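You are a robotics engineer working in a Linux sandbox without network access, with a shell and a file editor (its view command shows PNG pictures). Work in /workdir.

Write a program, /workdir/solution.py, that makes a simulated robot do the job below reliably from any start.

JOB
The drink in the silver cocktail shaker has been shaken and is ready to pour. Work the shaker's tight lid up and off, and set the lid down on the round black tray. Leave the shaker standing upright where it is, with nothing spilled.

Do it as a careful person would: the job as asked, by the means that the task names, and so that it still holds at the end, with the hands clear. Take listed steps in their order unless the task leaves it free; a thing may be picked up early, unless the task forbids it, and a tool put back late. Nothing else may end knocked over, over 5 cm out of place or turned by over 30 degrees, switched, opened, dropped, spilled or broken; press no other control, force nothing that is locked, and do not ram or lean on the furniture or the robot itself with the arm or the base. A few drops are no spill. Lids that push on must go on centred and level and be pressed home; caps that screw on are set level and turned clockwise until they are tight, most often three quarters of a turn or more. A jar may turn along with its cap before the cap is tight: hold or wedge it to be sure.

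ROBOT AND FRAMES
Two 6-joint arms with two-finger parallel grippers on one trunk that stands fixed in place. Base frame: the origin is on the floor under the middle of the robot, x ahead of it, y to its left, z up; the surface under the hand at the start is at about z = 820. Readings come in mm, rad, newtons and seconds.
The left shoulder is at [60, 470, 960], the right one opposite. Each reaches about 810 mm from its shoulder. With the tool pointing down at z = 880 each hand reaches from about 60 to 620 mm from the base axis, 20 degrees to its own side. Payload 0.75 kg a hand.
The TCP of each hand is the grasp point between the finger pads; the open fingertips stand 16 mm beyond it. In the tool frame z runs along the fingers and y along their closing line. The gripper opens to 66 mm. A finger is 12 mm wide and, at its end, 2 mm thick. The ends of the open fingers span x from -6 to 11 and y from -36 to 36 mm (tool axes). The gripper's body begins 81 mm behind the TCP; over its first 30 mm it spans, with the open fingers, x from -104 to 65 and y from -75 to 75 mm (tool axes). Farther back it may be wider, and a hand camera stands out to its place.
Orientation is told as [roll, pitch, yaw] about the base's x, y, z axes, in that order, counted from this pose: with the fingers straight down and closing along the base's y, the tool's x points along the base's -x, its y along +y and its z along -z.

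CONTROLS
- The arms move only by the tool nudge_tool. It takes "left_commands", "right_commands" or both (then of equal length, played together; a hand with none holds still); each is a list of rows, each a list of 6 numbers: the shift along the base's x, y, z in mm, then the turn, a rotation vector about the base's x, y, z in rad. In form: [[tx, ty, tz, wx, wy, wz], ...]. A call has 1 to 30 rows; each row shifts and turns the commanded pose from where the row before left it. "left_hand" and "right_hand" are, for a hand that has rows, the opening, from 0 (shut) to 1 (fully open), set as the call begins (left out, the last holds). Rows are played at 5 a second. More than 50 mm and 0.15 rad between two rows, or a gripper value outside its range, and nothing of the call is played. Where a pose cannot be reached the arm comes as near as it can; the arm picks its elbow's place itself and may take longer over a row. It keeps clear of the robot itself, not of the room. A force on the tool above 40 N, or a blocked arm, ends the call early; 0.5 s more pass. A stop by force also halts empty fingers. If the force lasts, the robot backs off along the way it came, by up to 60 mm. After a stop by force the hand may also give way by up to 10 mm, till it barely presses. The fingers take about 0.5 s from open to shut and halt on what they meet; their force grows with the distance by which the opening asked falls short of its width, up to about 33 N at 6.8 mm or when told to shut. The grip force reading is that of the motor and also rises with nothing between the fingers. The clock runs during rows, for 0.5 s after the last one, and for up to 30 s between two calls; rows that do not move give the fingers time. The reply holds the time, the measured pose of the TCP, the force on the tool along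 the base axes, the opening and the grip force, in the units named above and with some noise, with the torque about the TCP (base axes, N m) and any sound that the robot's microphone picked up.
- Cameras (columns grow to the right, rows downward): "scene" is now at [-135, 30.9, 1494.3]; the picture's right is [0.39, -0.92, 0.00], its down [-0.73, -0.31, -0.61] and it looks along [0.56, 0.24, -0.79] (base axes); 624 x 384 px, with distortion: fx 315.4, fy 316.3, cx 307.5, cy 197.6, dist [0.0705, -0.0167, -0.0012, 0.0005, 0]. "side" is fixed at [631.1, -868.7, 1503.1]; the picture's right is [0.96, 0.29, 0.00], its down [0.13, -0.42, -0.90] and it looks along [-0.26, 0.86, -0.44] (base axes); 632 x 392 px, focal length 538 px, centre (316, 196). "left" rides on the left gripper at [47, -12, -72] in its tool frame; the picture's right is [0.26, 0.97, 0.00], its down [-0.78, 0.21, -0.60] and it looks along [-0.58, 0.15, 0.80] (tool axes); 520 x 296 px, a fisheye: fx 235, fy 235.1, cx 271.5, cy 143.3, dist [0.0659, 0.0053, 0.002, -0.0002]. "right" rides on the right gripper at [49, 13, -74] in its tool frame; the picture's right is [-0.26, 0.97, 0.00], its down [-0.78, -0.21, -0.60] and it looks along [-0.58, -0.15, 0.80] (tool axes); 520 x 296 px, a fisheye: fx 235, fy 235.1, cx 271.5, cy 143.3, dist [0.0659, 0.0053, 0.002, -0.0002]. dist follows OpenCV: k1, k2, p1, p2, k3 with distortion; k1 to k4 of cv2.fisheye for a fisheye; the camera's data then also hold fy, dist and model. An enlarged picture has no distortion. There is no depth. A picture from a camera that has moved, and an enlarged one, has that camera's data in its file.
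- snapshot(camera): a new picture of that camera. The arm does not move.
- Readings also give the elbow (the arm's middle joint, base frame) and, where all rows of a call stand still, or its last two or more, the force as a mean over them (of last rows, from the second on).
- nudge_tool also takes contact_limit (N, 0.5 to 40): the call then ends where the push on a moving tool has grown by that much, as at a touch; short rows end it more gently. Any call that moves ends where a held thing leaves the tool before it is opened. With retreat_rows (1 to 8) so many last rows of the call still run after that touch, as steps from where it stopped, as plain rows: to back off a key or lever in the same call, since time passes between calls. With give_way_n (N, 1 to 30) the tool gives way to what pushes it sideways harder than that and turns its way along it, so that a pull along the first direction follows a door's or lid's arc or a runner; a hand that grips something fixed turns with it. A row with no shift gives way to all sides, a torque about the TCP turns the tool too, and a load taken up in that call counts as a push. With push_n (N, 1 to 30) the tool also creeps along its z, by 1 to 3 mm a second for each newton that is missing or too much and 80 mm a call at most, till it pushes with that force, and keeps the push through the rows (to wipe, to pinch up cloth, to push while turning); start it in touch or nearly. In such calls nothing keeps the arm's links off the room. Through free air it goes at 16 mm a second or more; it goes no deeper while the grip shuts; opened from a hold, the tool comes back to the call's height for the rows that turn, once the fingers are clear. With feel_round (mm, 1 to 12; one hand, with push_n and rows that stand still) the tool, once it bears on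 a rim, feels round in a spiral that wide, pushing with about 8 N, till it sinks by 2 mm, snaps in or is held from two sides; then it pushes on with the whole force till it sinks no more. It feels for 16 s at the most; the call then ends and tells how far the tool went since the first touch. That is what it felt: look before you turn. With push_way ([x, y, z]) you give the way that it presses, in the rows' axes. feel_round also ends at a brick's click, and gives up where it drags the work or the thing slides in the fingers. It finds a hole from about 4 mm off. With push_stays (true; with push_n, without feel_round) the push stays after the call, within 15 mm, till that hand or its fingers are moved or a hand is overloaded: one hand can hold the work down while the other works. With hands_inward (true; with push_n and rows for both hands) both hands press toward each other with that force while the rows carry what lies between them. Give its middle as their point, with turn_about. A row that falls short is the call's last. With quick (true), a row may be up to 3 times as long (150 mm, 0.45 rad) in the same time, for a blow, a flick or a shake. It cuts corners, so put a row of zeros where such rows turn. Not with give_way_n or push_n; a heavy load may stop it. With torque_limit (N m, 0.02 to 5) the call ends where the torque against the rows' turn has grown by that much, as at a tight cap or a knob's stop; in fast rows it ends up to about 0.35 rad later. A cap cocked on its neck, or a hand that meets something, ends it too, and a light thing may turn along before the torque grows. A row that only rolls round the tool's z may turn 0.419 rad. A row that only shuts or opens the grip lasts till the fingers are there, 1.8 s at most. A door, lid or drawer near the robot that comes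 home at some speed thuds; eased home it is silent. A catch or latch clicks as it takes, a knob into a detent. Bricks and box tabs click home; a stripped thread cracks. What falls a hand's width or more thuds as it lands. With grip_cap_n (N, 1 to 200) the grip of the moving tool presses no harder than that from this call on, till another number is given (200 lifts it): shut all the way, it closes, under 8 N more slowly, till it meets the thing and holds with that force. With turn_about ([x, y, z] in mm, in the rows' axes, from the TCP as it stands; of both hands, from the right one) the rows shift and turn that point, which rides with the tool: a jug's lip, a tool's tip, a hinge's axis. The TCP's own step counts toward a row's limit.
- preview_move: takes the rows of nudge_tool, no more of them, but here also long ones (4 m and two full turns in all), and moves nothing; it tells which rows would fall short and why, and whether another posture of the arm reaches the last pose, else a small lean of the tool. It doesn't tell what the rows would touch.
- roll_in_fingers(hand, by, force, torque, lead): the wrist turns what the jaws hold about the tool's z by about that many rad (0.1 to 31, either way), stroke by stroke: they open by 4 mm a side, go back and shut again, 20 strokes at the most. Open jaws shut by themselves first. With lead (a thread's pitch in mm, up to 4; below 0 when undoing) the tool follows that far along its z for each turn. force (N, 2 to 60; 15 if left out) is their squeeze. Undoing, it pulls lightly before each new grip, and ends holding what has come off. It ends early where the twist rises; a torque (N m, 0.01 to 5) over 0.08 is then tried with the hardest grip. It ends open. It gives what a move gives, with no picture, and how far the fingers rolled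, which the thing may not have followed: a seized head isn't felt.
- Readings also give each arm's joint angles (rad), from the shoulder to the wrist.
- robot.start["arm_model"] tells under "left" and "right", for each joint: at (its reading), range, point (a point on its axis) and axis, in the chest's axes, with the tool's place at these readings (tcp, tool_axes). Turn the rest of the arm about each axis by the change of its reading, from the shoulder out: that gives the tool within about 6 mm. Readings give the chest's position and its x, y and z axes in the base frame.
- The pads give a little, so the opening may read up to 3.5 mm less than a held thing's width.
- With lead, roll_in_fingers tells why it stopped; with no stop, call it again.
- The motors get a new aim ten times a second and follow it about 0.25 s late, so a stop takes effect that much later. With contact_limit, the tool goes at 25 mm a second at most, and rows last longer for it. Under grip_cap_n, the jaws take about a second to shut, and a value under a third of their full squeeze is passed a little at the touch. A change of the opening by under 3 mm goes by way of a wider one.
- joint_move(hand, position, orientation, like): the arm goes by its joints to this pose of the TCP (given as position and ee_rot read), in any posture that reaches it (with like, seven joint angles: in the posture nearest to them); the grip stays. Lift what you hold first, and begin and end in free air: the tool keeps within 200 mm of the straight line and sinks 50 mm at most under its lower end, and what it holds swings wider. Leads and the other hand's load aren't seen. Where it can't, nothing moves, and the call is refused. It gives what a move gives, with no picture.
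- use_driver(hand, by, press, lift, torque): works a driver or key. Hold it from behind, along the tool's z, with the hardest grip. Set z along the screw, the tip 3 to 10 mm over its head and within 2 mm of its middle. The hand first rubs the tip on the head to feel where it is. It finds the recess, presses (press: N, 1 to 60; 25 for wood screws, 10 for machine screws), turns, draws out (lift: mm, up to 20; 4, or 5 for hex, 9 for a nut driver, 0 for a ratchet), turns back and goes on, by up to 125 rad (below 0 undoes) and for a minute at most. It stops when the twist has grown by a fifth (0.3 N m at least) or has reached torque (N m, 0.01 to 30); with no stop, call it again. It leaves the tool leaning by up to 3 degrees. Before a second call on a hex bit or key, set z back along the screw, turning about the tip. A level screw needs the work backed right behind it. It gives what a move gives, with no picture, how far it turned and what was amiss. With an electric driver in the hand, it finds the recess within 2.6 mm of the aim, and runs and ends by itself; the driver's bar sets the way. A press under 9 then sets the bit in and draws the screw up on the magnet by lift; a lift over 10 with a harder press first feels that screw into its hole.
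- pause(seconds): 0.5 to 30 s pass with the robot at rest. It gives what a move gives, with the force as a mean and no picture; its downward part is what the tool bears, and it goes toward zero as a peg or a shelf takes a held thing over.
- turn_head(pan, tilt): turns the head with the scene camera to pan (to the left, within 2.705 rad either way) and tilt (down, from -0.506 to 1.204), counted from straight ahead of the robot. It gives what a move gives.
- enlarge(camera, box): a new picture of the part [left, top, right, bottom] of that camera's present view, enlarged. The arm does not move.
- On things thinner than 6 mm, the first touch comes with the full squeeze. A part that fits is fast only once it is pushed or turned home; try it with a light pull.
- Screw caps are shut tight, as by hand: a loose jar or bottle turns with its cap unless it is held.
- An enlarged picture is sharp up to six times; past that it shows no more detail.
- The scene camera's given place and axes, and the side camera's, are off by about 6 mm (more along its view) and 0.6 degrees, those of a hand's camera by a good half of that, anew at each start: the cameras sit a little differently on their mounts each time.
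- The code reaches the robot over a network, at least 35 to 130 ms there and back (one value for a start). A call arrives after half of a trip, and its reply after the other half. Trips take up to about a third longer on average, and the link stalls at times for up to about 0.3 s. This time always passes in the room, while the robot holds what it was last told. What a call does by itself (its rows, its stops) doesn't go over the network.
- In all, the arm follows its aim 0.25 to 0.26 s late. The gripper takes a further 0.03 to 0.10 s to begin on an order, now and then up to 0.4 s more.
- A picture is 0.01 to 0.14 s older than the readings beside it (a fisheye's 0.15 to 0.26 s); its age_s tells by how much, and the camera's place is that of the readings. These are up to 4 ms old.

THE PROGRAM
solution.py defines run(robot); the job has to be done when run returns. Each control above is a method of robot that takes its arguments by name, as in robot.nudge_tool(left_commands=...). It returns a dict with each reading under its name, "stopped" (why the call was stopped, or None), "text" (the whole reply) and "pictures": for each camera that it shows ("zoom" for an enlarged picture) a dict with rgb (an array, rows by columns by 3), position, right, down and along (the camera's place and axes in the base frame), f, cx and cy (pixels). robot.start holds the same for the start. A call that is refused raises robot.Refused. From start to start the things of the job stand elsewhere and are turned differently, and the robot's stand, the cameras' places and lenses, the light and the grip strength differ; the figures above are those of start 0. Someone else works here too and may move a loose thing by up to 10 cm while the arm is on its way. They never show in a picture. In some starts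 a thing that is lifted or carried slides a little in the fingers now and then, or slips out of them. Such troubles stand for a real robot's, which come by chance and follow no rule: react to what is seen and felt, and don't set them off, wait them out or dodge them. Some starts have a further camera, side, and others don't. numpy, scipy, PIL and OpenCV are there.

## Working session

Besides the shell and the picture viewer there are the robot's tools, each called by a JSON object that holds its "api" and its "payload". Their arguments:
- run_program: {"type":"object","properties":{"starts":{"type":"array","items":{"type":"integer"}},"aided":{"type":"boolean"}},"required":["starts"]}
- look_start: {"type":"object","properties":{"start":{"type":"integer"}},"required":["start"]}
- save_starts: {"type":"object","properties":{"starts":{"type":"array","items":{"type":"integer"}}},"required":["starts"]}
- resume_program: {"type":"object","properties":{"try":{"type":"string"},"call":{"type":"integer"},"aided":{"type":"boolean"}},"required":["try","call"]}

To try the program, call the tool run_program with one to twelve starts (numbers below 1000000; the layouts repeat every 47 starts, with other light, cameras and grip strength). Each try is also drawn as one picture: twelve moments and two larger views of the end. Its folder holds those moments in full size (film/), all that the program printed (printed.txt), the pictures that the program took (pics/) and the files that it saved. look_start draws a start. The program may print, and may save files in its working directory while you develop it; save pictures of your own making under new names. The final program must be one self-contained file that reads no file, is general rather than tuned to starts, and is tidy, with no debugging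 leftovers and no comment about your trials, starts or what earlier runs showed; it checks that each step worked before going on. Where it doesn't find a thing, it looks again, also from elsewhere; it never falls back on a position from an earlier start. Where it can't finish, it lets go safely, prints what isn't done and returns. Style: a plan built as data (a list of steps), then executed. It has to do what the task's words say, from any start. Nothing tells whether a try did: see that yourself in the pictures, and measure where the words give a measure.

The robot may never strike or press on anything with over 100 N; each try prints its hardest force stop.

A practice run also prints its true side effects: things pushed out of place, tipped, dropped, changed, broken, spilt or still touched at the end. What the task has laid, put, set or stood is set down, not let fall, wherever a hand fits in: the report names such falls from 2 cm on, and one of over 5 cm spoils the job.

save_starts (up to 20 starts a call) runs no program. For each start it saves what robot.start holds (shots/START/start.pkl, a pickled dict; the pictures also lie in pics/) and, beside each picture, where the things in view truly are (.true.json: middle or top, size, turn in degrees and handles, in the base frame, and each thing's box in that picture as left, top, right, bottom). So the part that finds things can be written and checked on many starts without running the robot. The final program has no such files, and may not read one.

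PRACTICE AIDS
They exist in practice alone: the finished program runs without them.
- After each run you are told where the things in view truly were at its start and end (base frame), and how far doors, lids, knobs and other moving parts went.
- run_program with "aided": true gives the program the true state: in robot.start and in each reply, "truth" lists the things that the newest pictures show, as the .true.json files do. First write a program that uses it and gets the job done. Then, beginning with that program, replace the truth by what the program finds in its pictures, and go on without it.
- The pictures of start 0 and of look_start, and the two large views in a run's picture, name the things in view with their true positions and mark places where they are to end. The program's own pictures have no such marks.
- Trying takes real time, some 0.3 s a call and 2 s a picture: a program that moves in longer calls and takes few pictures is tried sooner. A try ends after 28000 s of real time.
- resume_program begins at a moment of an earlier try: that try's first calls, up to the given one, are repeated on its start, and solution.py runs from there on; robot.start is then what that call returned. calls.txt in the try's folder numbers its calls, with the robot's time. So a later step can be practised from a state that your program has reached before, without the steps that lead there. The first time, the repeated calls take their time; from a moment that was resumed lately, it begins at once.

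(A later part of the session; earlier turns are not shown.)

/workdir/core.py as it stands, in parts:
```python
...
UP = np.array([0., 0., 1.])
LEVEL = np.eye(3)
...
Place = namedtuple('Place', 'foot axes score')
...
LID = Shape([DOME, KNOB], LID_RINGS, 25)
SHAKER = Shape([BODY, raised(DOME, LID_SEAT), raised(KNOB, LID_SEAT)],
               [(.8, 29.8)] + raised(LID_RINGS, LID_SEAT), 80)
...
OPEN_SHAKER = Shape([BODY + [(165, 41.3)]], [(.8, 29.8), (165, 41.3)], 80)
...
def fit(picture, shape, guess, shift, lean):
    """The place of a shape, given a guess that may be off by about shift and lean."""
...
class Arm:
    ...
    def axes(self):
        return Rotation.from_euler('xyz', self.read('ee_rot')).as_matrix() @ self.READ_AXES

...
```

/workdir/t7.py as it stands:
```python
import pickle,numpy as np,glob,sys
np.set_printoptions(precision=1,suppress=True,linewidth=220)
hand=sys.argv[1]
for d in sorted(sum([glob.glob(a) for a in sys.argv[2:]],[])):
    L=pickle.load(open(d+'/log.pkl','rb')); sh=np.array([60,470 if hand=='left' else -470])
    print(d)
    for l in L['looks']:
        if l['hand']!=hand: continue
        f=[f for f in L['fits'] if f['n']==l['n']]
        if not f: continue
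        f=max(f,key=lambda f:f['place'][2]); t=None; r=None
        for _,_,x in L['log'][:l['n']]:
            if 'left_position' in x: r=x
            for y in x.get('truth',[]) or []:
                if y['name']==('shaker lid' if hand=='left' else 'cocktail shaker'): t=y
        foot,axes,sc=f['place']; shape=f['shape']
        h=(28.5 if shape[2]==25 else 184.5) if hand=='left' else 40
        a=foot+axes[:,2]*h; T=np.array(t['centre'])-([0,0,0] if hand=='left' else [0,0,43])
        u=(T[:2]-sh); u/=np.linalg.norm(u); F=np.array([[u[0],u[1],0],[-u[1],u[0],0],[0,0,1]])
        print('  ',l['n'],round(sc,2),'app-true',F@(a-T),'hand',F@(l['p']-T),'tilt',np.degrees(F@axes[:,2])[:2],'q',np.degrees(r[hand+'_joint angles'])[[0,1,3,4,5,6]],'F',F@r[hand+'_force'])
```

```bash
cd /workdir && python summ.py 'runs/017_*'; sed -n '/grip_lid/,/release_shaker/p' runs/017_start23/log.txt | grep -v '>> look' | cut -c1-260
```

```text
017_start8 S[430 186] [2.4 5.9]t0 [3.8 5.6]t0 [5.1 5.2]t0 dyaw6 lid-tray[-6.  9. 20.]t0 pop[4] heard[]
    fits 23 27 27 19 20 24 25 23 23 23 26 26 27 32 27
017_start9 S[ 512 -126] [1.8 2.4]t0 [4. 2.]t1 [5.2 3.6]t0 dyaw5 lid-tray[-8. -7. 20.]t0 pop[5] heard[]
    fits 26 25 23 18 23 20 28 22 20 23 18 19 15 36 27
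017_start12 S[589  47] [0. 0.]t0 [ 0.7 -0.7]t0 [2.8 0. ]t0 dyaw0 lid-tray[ 7. 10. 20.]t0 pop[4] heard[]
    fits 25 25 20 21 19 22 26 24 22 22 20 18 22 31 29
017_start13 S[ 501 -122] [0.6 0.8]t0 [2. 1.]t0 [3.4 1.1]t0 dyaw-1 lid-tray[-23.  -2.  20.]t0 pop[5] heard[]
    fits 20 20 21 19 19 18 28 24 20 21 19 16 19 28 32
017_start20 S[436 136] [ 0.5 -0.8]t0 [ 1.9 -1.2]t0 [ 4.1 -1. ]t0 dyaw-1 lid-tray[15. 48. 20.]t0 pop[4] heard[]
    fits 25 27 23 18 17 25 21 22 20 15 19 21 25 33 29
017_start23 S[559 -79] [ 3.3 -3.9]t0 [ 4.1 -4.5]t0 [-342.  -421.9]t86 dyaw137 lid-tray[-194.  147.  301.]t12 pop[6] heard[]
    fits 26 25 22 21 17 25 29 25 21 18 18 5 4 3 3
        # stops so far: 1, the hardest at 40 N
        # stopped in row 3 (left hand): the force on the tool passed its limit at 40 N (the readings are from after the stop); the commanded pose is now t
    ===== SETBACK in work_lid_off stopped in row 3 (left hand): the force on the tool passed its limit at 40 N (the readings are from after the stop); the
        # stops so far: 1, the hardest at 40 N
        # stops so far: 1, the hardest at 40 N
        # stops so far: 1, the hardest at 40 N
        # stops so far: 1, the hardest at 40 N
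        # stops so far: 1, the hardest at 40 N
        # stops so far: 1, the hardest at 40 N
        # stops so far: 1, the hardest at 40 N
017_start27 S[575 -29] [ 2.3 -2. ]t0 [ 3.8 -3.3]t0 [ 5.3 -4.6]t0 dyaw-2 lid-tray[-18.  17.  20.]t0 pop[5] heard[]
    fits 28 30 21 19 21 27 25 26 22 16 15 17 16 35 31
017_start28 S[420 189] [ 5.1 -5.2]t0 [ 5.6 -6.1]t0 [ 5.6 -6.1]t0 dyaw-8 lid-tray[34.  3. 20.]t0 pop[3] heard[]
    fits 23 24 23 21 19 23 22 22 23 19 22 18 32 29
        # stopped in row 6 (left hand): the held thing left the tool; the commanded pose is now the measured one
    ===== SETBACK in carry_lid stopped in row 6 (left hand): the held thing left the tool; the commanded pose is now the measured one
===== grip_lid
[26] joint_move t=39.2
    l c[ 465.    30.5 1048.2] p[ 461.6   32.5 1037.7] F[-10.9  11.3  -0.9] w66.3 g0.0 q[ 0. 19. -0.]
[27] pause t=40.2
[28] enlarge t=None left
>> fit 0.286 [564.5 -81.6 993.2] d [  1.4  -5.6 -11. ] tilt [ 0.7 -0.9]
[29] nudge_tool t=43.8
    l c[ 45.  -50.7 -11.2] p[ 507.9  -17.8 1025.1] F[-12.2  15.4  -2.9] w66.3 g0.1 q[ 0. 19. -0.]
[30] enlarge t=None left
>> fit 0.253 [563.7 -81.9 995. ] d [-0.9 -0.3  1.7] tilt [-0.4 -0.5]
[31] nudge_tool t=47.1
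    l c[ 21.4 -26.5  -2.8] p[ 530.1  -44.9 1022. ] F[-13.7  18.4  -2.5] w66.3 g0.1 q[-1. 17. -0.]
[32] enlarge t=None left
>> fit 0.213 [563.6 -83.7 996.8] d [-0.  -1.8  1.8] tilt [ 0.8 -1.4]
[33] nudge_tool t=50.4
    l c[ 14.9 -18.4   0.3] p[ 543.9  -64.8 1020.1] F[-18.   18.5  -2.4] w66.3 g0.1 q[ 1. 19. -1.]
    T shaker[565.0, -80.0, 903.0] y124.0 t0 er lid[565.0, -80.0, 1005.0] y124.0 t0
[34] nudge_tool t=51.4
    l c[1.4 1.2 0. ] p[ 546.   -64.6 1020.7] F[-16.9  20.   -3.6] w66.3 g0.1 q[-1. 19. -0.]
[35] enlarge t=None left
>> fit 0.179 [564.2 -83.9 995.7] d [ 0.6 -0.2 -1.1] tilt [ 1.2 -1.9]
[36] nudge_tool t=54.5
    l c[ 14.4 -15.4   0.2] p[ 560.5  -79.2 1020.2] F[-18.8  19.5  -1.5] w66.3 g0.1 q[ 0. 19. -0.]
[37] nudge_tool t=56.2
    l c[0. 0. 0.] p[ 560.7  -80.  1020.5] F[-5.5  4.4  2.1] w32.5 g32.6 q[ 0. 19. -1.]
    T shaker[565.0, -80.0, 903.0] y124.0 t0 er lid[566.0, -80.0, 1005.0] y124.0 t0
[38] enlarge t=None left
>> fit 0.175 [565.7 -83.8 996.5] d [1.5 0.1 0.8] tilt [ 2.  -1.5]
===== work_lid_off
[39] nudge_tool t=58.5
    r c[ 0.  0. -8.] p[565.6 -90.7 855.4] F[-7.1 -4.3 10. ] w63.7 g33.0 q[ -1. -27.   1.]
[40] nudge_tool t=59.7
    l c[0. 0. 6.] p[ 561.1  -80.  1020.4] F[-21.8  23.3  -7.2] w32.5 g32.8 q[ 0. 19. -1.]
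    r c[ 0.   0.  -1.5] p[565.9 -90.5 855.3] F[-12.2  -9.3  11.7] w63.7 g33.1 q[ -1. -27.   1.]
    T shaker[566.0, -79.0, 903.0] y124.0 t0 er lid[566.0, -79.0, 1005.0] y124.0 t0
[41] nudge_tool t=60.8
    l c[0. 0. 6.] p[ 561.4  -79.8 1020.4] F[-20.5  22.5  -7.1] w32.5 g32.8 q[ 0. 20. -1.]
    r c[ 0.   0.  -1.5] p[566.1 -90.4 855.4] F[-13.9  -8.2  13. ] w63.7 g32.7 q[ -1. -27.   1.]
[42] nudge_tool t=62.0
    l c[0. 0. 6.] p[ 560.9  -79.7 1021.2] F[-23.4  25.1  -9.6] w32.5 g32.2 q[ 0. 21. -1.]
    r c[ 0.   0.  -1.5] p[566.9 -90.1 856. ] F[-12.7 -10.7  14.5] w63.7 g33.2 q[ -0. -28.   1.]
    T shaker[566.0, -79.0, 903.0] y124.0 t0 er lid[566.0, -79.0, 1005.0] y123.0 t0
[43] nudge_tool t=63.2
    l c[0. 0. 6.] p[ 561.6  -79.7 1022.2] F[-26.   26.9 -13.6] w32.2 g32.9 q[ 0. 23. -1.]
    r c[ 0.   0.  -1.5] p[567.8 -89.7 856.7] F[-12.9 -10.8  15.8] w63.7 g33.0 q[  0. -28.   1.]
    T shaker[567.0, -79.0, 904.0] y124.0 t1 er lid[566.0, -79.0, 1006.0] y123.0 t0
[44] nudge_tool t=64.2 STOP=stopped in row 3 (left hand): the force on the tool passed its limit at 40 N (the readings are from after the stop); the commanded pose is now the measured one HEARD pop
    l c[0. 0. 6.] p[ 562.1  -80.  1026.5] F[ 8.  -8.7  2.9] w32.2 g32.6 q[ 0. 23. -1.]
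    r c[ 0.   0.  -1.5] p[568.3 -89.8 857. ] F[ 0.7 -0.3  0.8] w63.7 g32.7 q[  0. -28.   1.]
    T shaker[568.0, -79.0, 904.0] y124.0 t1 er lid[567.0, -80.0, 1010.0] y123.0 t1
    # stops so far: 1, the hardest at 40 N
    # stopped in row 3 (left hand): the force on the tool passed its limit at 40 N (the readings are from after the stop); the commanded pose is now the measured one
===== SETBACK in work_lid_off stopped in row 3 (left hand): the force on the tool passed its limit at 40 N (the readings are from after the stop); the commanded pose is now the measured one
[45] joint_move t=66.5
    l c[ 390.  470. 1160.] p[ 394.6  469.2 1153.7] F[10.5 -1.7  5.4] w31.8 g32.2 q[-0. 57.  0.]
    T shaker[580.0, -57.0, 907.0] y127.0 t25 er lid[393.0, 469.0, 1135.0] y165.0 t11
    # stops so far: 1, the hardest at 40 N
===== release_shaker
```

```bash
cd /workdir && python t7.py right 'runs/017_start8' 'runs/017_start28' 'runs/017_start12' 'runs/017_start20'; sed -n '/carry_lid/,$p' runs/017_start13/log.txt | grep -v '>> look' | cut -c1-200 | grep -v '^\[.*nudge_tool t=[0-9.]*$'
```

```text
runs/017_start12
   11 0.2 app-true [5.7 8.2 0.9] hand [-146.6   -6.8   35.6] tilt [-0.2  2.9] q [ 43.7  29.2 104.8  -0.3 -17.6   0.2] F [-12.4   0.4   5.6]
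   13 0.21 app-true [ 9.   7.3 -1.1] hand [-86.4   5.6   8.2] tilt [-2.8  3.5] q [ 44.8  41.4  89.   -0.1 -15.8  -3.1] F [-16.9  -1.1   5.1]
   15 0.19 app-true [ 5.9  7.5 -0.2] hand [-46.8   7.9 -11.4] tilt [-1.6  3.7] q [ 45.   50.3  76.7   0.6 -14.2  -4.7] F [-19.7  -1.1   6.6]
runs/017_start20
   11 0.23 app-true [ 1.  -0.7 -7.2] hand [-130.2    5.4   37.4] tilt [ 1.1 -1.1] q [ 58.8  27.7 107.3   0.7 -18.6  -0.8] F [-14.6  -0.1   5.2]
   14 0.18 app-true [ 1.  -0.6 -6. ] hand [-89.1  -1.1   2.1] tilt [ 1.3 -1.2] q [ 58.1  37.8  96.8  -0.1 -18.6   1.1] F [-17.8   1.9   4.6]
   16 0.17 app-true [ 3.6 -2.  -6. ] hand [-54.6  -2.  -11.6] tilt [ 2.  -0.9] q [ 58.   44.4  86.5   0.1 -14.7   1.3] F [-19.4   0.1   4.8]
runs/017_start28
   11 0.23 app-true [ -3.2 -30.9  -7.6] hand [-135.6    3.5   23. ] tilt [ 0.2 -3.1] q [ 61.8  33.8  99.1   1.  -16.6  -1. ] F [-13.3   0.    5.4]
   14 0.21 app-true [ -2.3 -29.4  -4.6] hand [-93.9 -27.8   2. ] tilt [ 0.2 -3.5] q [ 58.9  42.7  87.3  -0.6 -14.7   3.8] F [-17.4   1.2   4.5]
   17 0.19 app-true [  2.3 -26.5  -4.8] hand [-55.8 -27.2 -11.3] tilt [-0.  -3.3] q [59.2 50.3 74.7  2.5 -9.8  1.7] F [-20.6  -0.3   5.5]
runs/017_start8
   11 0.27 app-true [ 4.6 19.   5.7] hand [-144.9    1.8   30.6] tilt [-2.2  1.9] q [ 60.9  31.9 100.9   1.3 -16.4  -1.1] F [-12.   -0.9   6.2]
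   13 0.19 app-true [ 6.7 18.7  3.9] hand [-86.1  15.    9.2] tilt [-0.3  2.5] q [ 61.8  43.7  85.4  -0.4 -16.3  -1.8] F [-17.4  -1.2   4.1]
   15 0.2 app-true [ 6.2 17.1  2.9] hand [-48.3  17.6  -3. ] tilt [-0.7  2.6] q [62.  51.1 71.4 -1.4 -7.6 -1.7] F [-20.6  -0.    3.7]
===== carry_lid
[48] snapshot t=None scene
>> search 20 [([635, 235], 0.3), ([525, 120], 0.09), ([675, 85], 0.09)]
    l c[ 36.3 103.8   0. ] p[ 544.7  -13.1 1057.9] F[ 18.6 -19.6   0.2] w33.1 g20.8 q[ 0. 21. -4.]
    T shaker[504.0, -118.0, 903.0] y97.0 t0 er lid[546.0, -20.0, 1038.0] y104.0 t3
[50] joint_move t=72.9
    l c[629.1 237.8 934.2] p[626.1 237.4 901.3] F[17.5 -5.8 -7.3] w33.1 g20.4 q[ -0. -11.   0.]
    T shaker[505.0, -118.0, 903.0] y97.0 t0 er lid[628.0, 231.0, 880.0] y128.0 t2
[51] enlarge t=None left
>> fit 0.189 [630.3 235.7 876. ] d [-0.3  0.5  0.2] tilt [ 4.4 -1.7]
===== set_lid_down
    l c[  0.   0. -20.] p[627.7 237.5 907.7] F[ 2.  -2.6  5. ] w33.1 g20.7 q[ -0. -14.  -0.]
    T shaker[505.0, -118.0, 903.0] y97.0 t0 er lid[631.0, 230.0, 887.0] y128.0 t1
    l c[ 0.  0. -5.] p[628.  237.5 902.6] F[-0.7 -1.3  6.2] w33.1 g21.4 q[ -0. -15.  -0.]
    T shaker[505.0, -118.0, 903.0] y97.0 t0 er lid[631.0, 230.0, 882.0] y128.0 t1
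    l c[ 0.  0. -5.] p[627.7 237.5 897.8] F[-1.3 -0.7  5.2] w33.1 g20.8 q[ -0. -16.   0.]
    T shaker[505.0, -118.0, 903.0] y97.0 t0 er lid[630.0, 230.0, 877.0] y128.0 t1
    l c[ 0.  0. -5.] p[627.5 237.9 893.3] F[ 3.  -0.4  5.2] w33.1 g20.1 q[ -0. -16.  -0.]
    T shaker[505.0, -118.0, 903.0] y97.0 t0 er lid[630.0, 230.0, 872.0] y128.0 t1
    l c[ 0.  0. -5.] p[627.  238.  888.7] F[ 3.4 -1.   6.3] w33.1 g20.8 q[ -0. -17.   0.]
    T shaker[505.0, -118.0, 903.0] y97.0 t0 er lid[630.0, 231.0, 867.0] y128.0 t1
    l c[ 0.  0. -5.] p[626.9 238.5 883.4] F[-1.7  0.6  6.2] w33.1 g21.2 q[ -0. -18.   0.]
    T shaker[505.0, -118.0, 903.0] y97.0 t0 er lid[629.0, 231.0, 862.0] y128.0 t1
    l c[ 0.  0. -5.] p[626.8 238.5 877.3] F[-0.8  0.9  6. ] w33.1 g20.8 q[ -0. -18.  -0.]
    T shaker[505.0, -118.0, 903.0] y97.0 t0 er lid[629.0, 231.0, 856.0] y128.0 t1
    l c[ 0.  0. -5.] p[627.3 238.3 873.9] F[0.2 0.1 7.4] w33.1 g21.0 q[ -0. -19.  -0.]
    T shaker[505.0, -118.0, 903.0] y97.0 t0 er lid[630.0, 231.0, 853.0] y128.0 t1
    l c[ 0.  0. -5.] p[627.8 238.  873.4] F[-1.2 -0.9  8.8] w33.1 g21.5 q[ -0. -20.  -0.]
    T shaker[505.0, -118.0, 903.0] y97.0 t0 er lid[630.0, 231.0, 853.0] y128.0 t0
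    l c[ 0.  0. -5.] p[628.5 237.8 873.1] F[-7.4  2.7 11. ] w33.1 g20.7 q[ -0. -21.  -0.]
    T shaker[505.0, -118.0, 903.0] y97.0 t0 er lid[631.0, 230.0, 852.0] y128.0 t0
    l c[ 0.   0.  14.8] p[627.5 238.2 872.9] F[ 2.6 -1.7 -1.8] w33.1 g20.2 q[ -0. -19.  -0.]
    T shaker[505.0, -118.0, 903.0] y97.0 t0 er lid[630.0, 231.0, 852.0] y128.0 t0
    l c[0. 0. 0.] p[626.2 239.7 869.6] F[ 2.9 -0.8 -1.7] w65.9 g0.0 q[  1. -19.  -0.]
    l c[0. 0. 4.] p[625.6 240.1 867.8] F[ 5.6 -1.  -5.6] w65.9 g0.1 q[  1. -18.  -0.]
    l c[0. 0. 4.] p[625.  240.4 866.4] F[ 3.5 -1.2 -7.8] w65.9 g0.2 q[  1. -17.  -1.]
    l c[0. 0. 4.] p[623.8 240.7 865. ] F[ 1.5  0.9 -8.9] w65.9 g0.0 q[  1. -17.  -1.]
    l c[0. 0. 4.] p[624.1 240.7 867.8] F[  7.   -2.3 -10.5] w65.9 g0.1 q[  1. -16.  -1.]
    l c[0. 0. 4.] p[623.9 240.4 872.5] F[  6.4  -1.7 -10.4] w65.9 g0.1 q[  1. -16.  -1.]
    l c[-23.2   9.3   3.6] p[603.4 248.7 879.4] F[15.5 -7.1 -7.3] w65.9 g0.0 q[  1. -18.  -1.]
    l c[-64.9  26.1  46.7] p[540.9 273.2 935. ] F[12.1 -5.2 -8.9] w65.9 g0.0 q[ -0. -18.  -0.]
===== release_shaker
    r c[ 0.   0.  20.5] p[ 498.7 -117.   842.3] F[10.6  7.4 -6. ] w63.5 g18.9 q[  0. -29.  -4.]
    T shaker[503.0, -119.0, 903.0] y96.0 t0 er lid[630.0, 231.0, 852.0] y128.0 t0
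    r c[0. 0. 0.] p[ 496.1 -119.1  838.5] F[ 6.5  3.8 -5.9] w66.2 g0.0 q[ -0. -29.  -3.]
    r c[0. 0. 4.] p[ 495.3 -119.5  837.1] F[ 6.4  5.4 -9.7] w66.2 g0.0 q[ -0. -28.  -3.]
    r c[0. 0. 4.] p[ 495.1 -119.9  839.2] F[  9.6   7.3 -12.4] w66.2 g0.0 q[ -0. -28.  -3.]
    r c[-19.1 -16.2   3.9] p[ 476.1 -135.4  843.4] F[  9.7   8.3 -10.6] w66.2 g0.0 q[ -0. -30.  -3.]
    r c[-53.3 -45.2  47.6] p[ 424.8 -177.6  898.1] F[  8.2   8.6 -11.9] w66.2 g0.1 q[ -1. -29.  -3.]
===== check
[77] joint_move t=107.4
    l c[ 390.  470. 1160.] p[ 393.5  469.1 1146.9] F[ 3.9 -1.6 -7.7] w65.9 g0.0 q[ 0. 56. -0.]
    T shaker[503.0, -119.0, 903.0] y96.0 t0
[78] joint_move t=109.8
    r c[ 390. -470. 1160.] p[ 393.3 -468.8 1147.4] F[ 3.1  0.5 -7.5] w66.2 g0.0 q[-0. 56.  0.]
[79] snapshot t=None scene
[80] enlarge t=None scene
>> fit 0.285 [ 500.5 -114.9  890.8] d [ 5.6  1.8 -4. ] tilt [ 0.5 -0.1]
>> search 25 [([615, 230], 0.34), ([665, 125], 0.15), ([610, 340], 0.11)]
[81] enlarge t=None scene
>> fit 0.325 [618.7 232.2 847.8] d [ 3.7  2.2 -1.2] tilt [-0.4 -0.6]
```

```bash
cd /workdir && cat > t9.py <<'EOF'
import pickle,glob,numpy as np
from core import *
np.set_printoptions(precision=1,suppress=True,linewidth=200)
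for d in sorted(glob.glob('runs/017_*')):
    L=pickle.load(open(d+'/log.pkl','rb')); o=d[5:]
    for f in L['fits']:
        if 'mask' in f['pic'] and len(f['shape'][0])==3 and f['shape'][2]==25:
            a=Place(*f['place']); b=fit(f['pic'],LID,Place(*f['guess']),f['shift'],f['lean'])
            k=lambda p:p.foot+p.axes[:,2]*46
            o+=f"\n   {a.score:.2f} {b.score:.2f} dknob{k(b)-k(a)} dtilt{np.degrees(b.axes[:2,2]-a.axes[:2,2])}"
    print(o)
EOF
python t9.py > /tmp/a.txt &
cat > t10.py <<'EOF'
import pickle,glob,numpy as np
from core import *
np.set_printoptions(precision=1,suppress=True,linewidth=200)
for d in sorted(glob.glob('runs/017_*')+glob.glob('runs/014_*')):
    L=pickle.load(open(d+'/log.pkl','rb')); o=d[5:]
    fs=[f for f in L['fits'] if 'mask' not in f['pic'] and f['shape'][2]==80]
    for f in (fs[0],fs[-1]):
        g=Place(*f['guess']); s=[fit(f['pic'],sh,g,[10,10,4],.008) for sh in (SHAKER,OPEN_SHAKER)]
        b=max(s,key=lambda p:p.score); l=fit(f['pic'],LID,Place(b.foot+UP*158,LEVEL,0),[8,8,4],.1)
        o+=f" | closed {s[0].score:.2f} open {s[1].score:.2f} lid {l.score:.2f} {l.foot-b.foot} {np.degrees(l.axes[:2,2])}"
    print(o)
EOF
python t10.py; wait; cat /tmp/a.txt
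```

```text
014_start1 | closed 0.26 open 0.17 lid 0.32 [  1.5  -1.8 155.2] [2.2 0.2] | closed 0.13 open 0.33 lid 0.14 [ 11.4 -25.6 166.3] [-14.8   2.3]
014_start2 | closed 0.25 open 0.16 lid 0.32 [ -1.8  -1.9 161.6] [-4.1 -1.2] | closed 0.14 open 0.33 lid 0.15 [ 14.8  -1.8 154.7] [-6.2  5.8]
014_start3 | closed 0.24 open 0.13 lid 0.30 [  1.5   0.7 156. ] [2.6 0.7] | closed 0.16 open 0.18 lid 0.27 [ -1.5  -1.8 164.5] [ 6.7 -6.5]
014_start5 | closed 0.23 open 0.16 lid 0.28 [  1.2  -0.6 156.4] [ 1.8 -0.8] | closed 0.12 open 0.31 lid 0.14 [ 13.5   0.3 154.3] [ 0.8 -5.1]
014_start6 | closed 0.27 open 0.16 lid 0.34 [  0.7  -2.3 157.2] [ 1.6 -0.4] | closed 0.14 open 0.33 lid 0.14 [ 19.3   6.4 164.7] [-4.1  1.5]
014_start9 | closed 0.25 open 0.16 lid 0.27 [  0.   -1.1 155.5] [ 1.9 -0.7] | closed 0.28 open 0.16 lid 0.31 [ -0.8  -1.6 156.2] [ 1.6 -0.8]
017_start12 | closed 0.25 open 0.20 lid 0.29 [ -5.   -0.3 160.3] [1.7 1.1] | closed 0.16 open 0.31 lid 0.13 [  8.9   3.1 160.3] [-1.1 -3.6]
017_start13 | closed 0.20 open 0.13 lid 0.27 [  5.5  -1.4 154.6] [-5.6  1.2] | closed 0.12 open 0.28 lid 0.12 [ 11.7   7.5 157.3] [  1.7 -13.8]
017_start20 | closed 0.25 open 0.17 lid 0.31 [ -3.8  -2.2 160.6] [ 1.9 -0.8] | closed 0.15 open 0.33 lid 0.15 [ -4.5  -2.5 153.2] [12.9 13.8]
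017_start23 | closed 0.26 open 0.20 lid 0.28 [  1.4  -1.  156.1] [ 0.8 -0.3] | closed 0.03 open 0.05 lid 0.11 [ -3.9   1.9 154.7] [14.4  9. ]
017_start27 | closed 0.28 open 0.18 lid 0.31 [  3.1  -2.  154.5] [ 1.7 -0.4] | closed 0.15 open 0.35 lid 0.15 [ 10.3  -5.1 159.7] [0.1 3.2]
017_start28 | closed 0.23 open 0.16 lid 0.30 [  3.6   0.  153.1] [1.4 1.1] | closed 0.15 open 0.32 lid 0.14 [ 14.1   5.9 155.4] [ 0.1 -6.1]
017_start8 | closed 0.23 open 0.17 lid 0.29 [  4.4   1.6 153.8] [ 1.9 -1.8] | closed 0.17 open 0.32 lid 0.14 [ 12.1   4.9 157.7] [ 0.5 -4.6]
017_start9 | closed 0.26 open 0.19 lid 0.27 [  1.7  -1.5 154.5] [ 1.3 -0.7] | closed 0.16 open 0.36 lid 0.15 [  7.4  -5.7 160.3] [0.4 3.6]
017_start12
   0.26 0.29 dknob[-0.2  0.5 -0.6] dtilt[-3.  3.]
   0.24 0.26 dknob[ 0. -0. -0.] dtilt[-0.3 -0.2]
   0.22 0.23 dknob[0.1 0.1 0.1] dtilt[0.1 0.2]
   0.22 0.23 dknob[-0.1  0.1 -0. ] dtilt[-0.1  0. ]
017_start13
   0.28 0.31 dknob[-0.5  0.9  0.3] dtilt[ 0.4 -0.4]
   0.24 0.23 dknob[ 0.3 -0.3 -0.1] dtilt[-0.2  0.8]
   0.20 0.20 dknob[-0.1  0.  -0. ] dtilt[ 0.  -0.1]
   0.21 0.21 dknob[-0.   0.  -0.1] dtilt[ 0.2 -0. ]
017_start20
   0.21 0.24 dknob[-1.4  0.7  0.3] dtilt[-0.4 -1.7]
   0.22 0.25 dknob[-0.9  0.5  0.6] dtilt[ 0.  -1.9]
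   0.20 0.21 dknob[-0.2  0.2  0.2] dtilt[ 0.  -0.5]
   0.15 0.16 dknob[-0.2 -0.1  0.2] dtilt[ 0.1 -0.6]
017_start23
   0.29 0.30 dknob[ 0.4 -0.4 -0.3] dtilt[-0.1 -0.1]
   0.25 0.27 dknob[ 0.4 -0.5  0. ] dtilt[-0.5  0.1]
   0.21 0.20 dknob[ 0.7 -0.5 -0.3] dtilt[-0.7  2. ]
   0.18 0.18 dknob[0.  0.  0.1] dtilt[-0.3 -0. ]
017_start27
   0.25 0.27 dknob[ 0.7 -0.7 -0.2] dtilt[-0.5  0.3]
   0.26 0.26 dknob[ 0.5 -0.5 -0.1] dtilt[-0.5  0.5]
   0.22 0.22 dknob[-0. -0.  0.] dtilt[-0.2  0.1]
   0.16 0.16 dknob[ 0.1 -0.  -0.1] dtilt[0.  0.1]
017_start28
   0.22 0.24 dknob[-0.1 -0.2  0.7] dtilt[ 2.2 -2.8]
   0.22 0.24 dknob[-0.8  0.3  0.4] dtilt[ 0.1 -1.3]
   0.23 0.26 dknob[ 0.6 -0.4  0.6] dtilt[ 2.4 -2.3]
   0.19 0.24 dknob[ 1.2 -0.9  0.3] dtilt[ 1.9 -1.6]
017_start8
   0.25 0.26 dknob[ 0.6 -0.5 -0.1] dtilt[-0.6  0.2]
   0.23 0.26 dknob[-0.7  0.6 -0.3] dtilt[-2.7  2. ]
   0.23 0.24 dknob[-0.  -0.3 -0.1] dtilt[-0.4 -0.2]
   0.23 0.25 dknob[0.1 0.1 0. ] dtilt[-0.1  0. ]
017_start9
   0.28 0.30 dknob[ 0.6 -0.6 -0.2] dtilt[-0.3  0.6]
   0.22 0.23 dknob[ 0.2 -0.4  0.1] dtilt[-0.8  0.1]
   0.20 0.20 dknob[ 0.1 -0.4  0.1] dtilt[0.5 1.3]
   0.23 0.23 dknob[-0.  -0.1  0.1] dtilt[-0.6  0.4]
```

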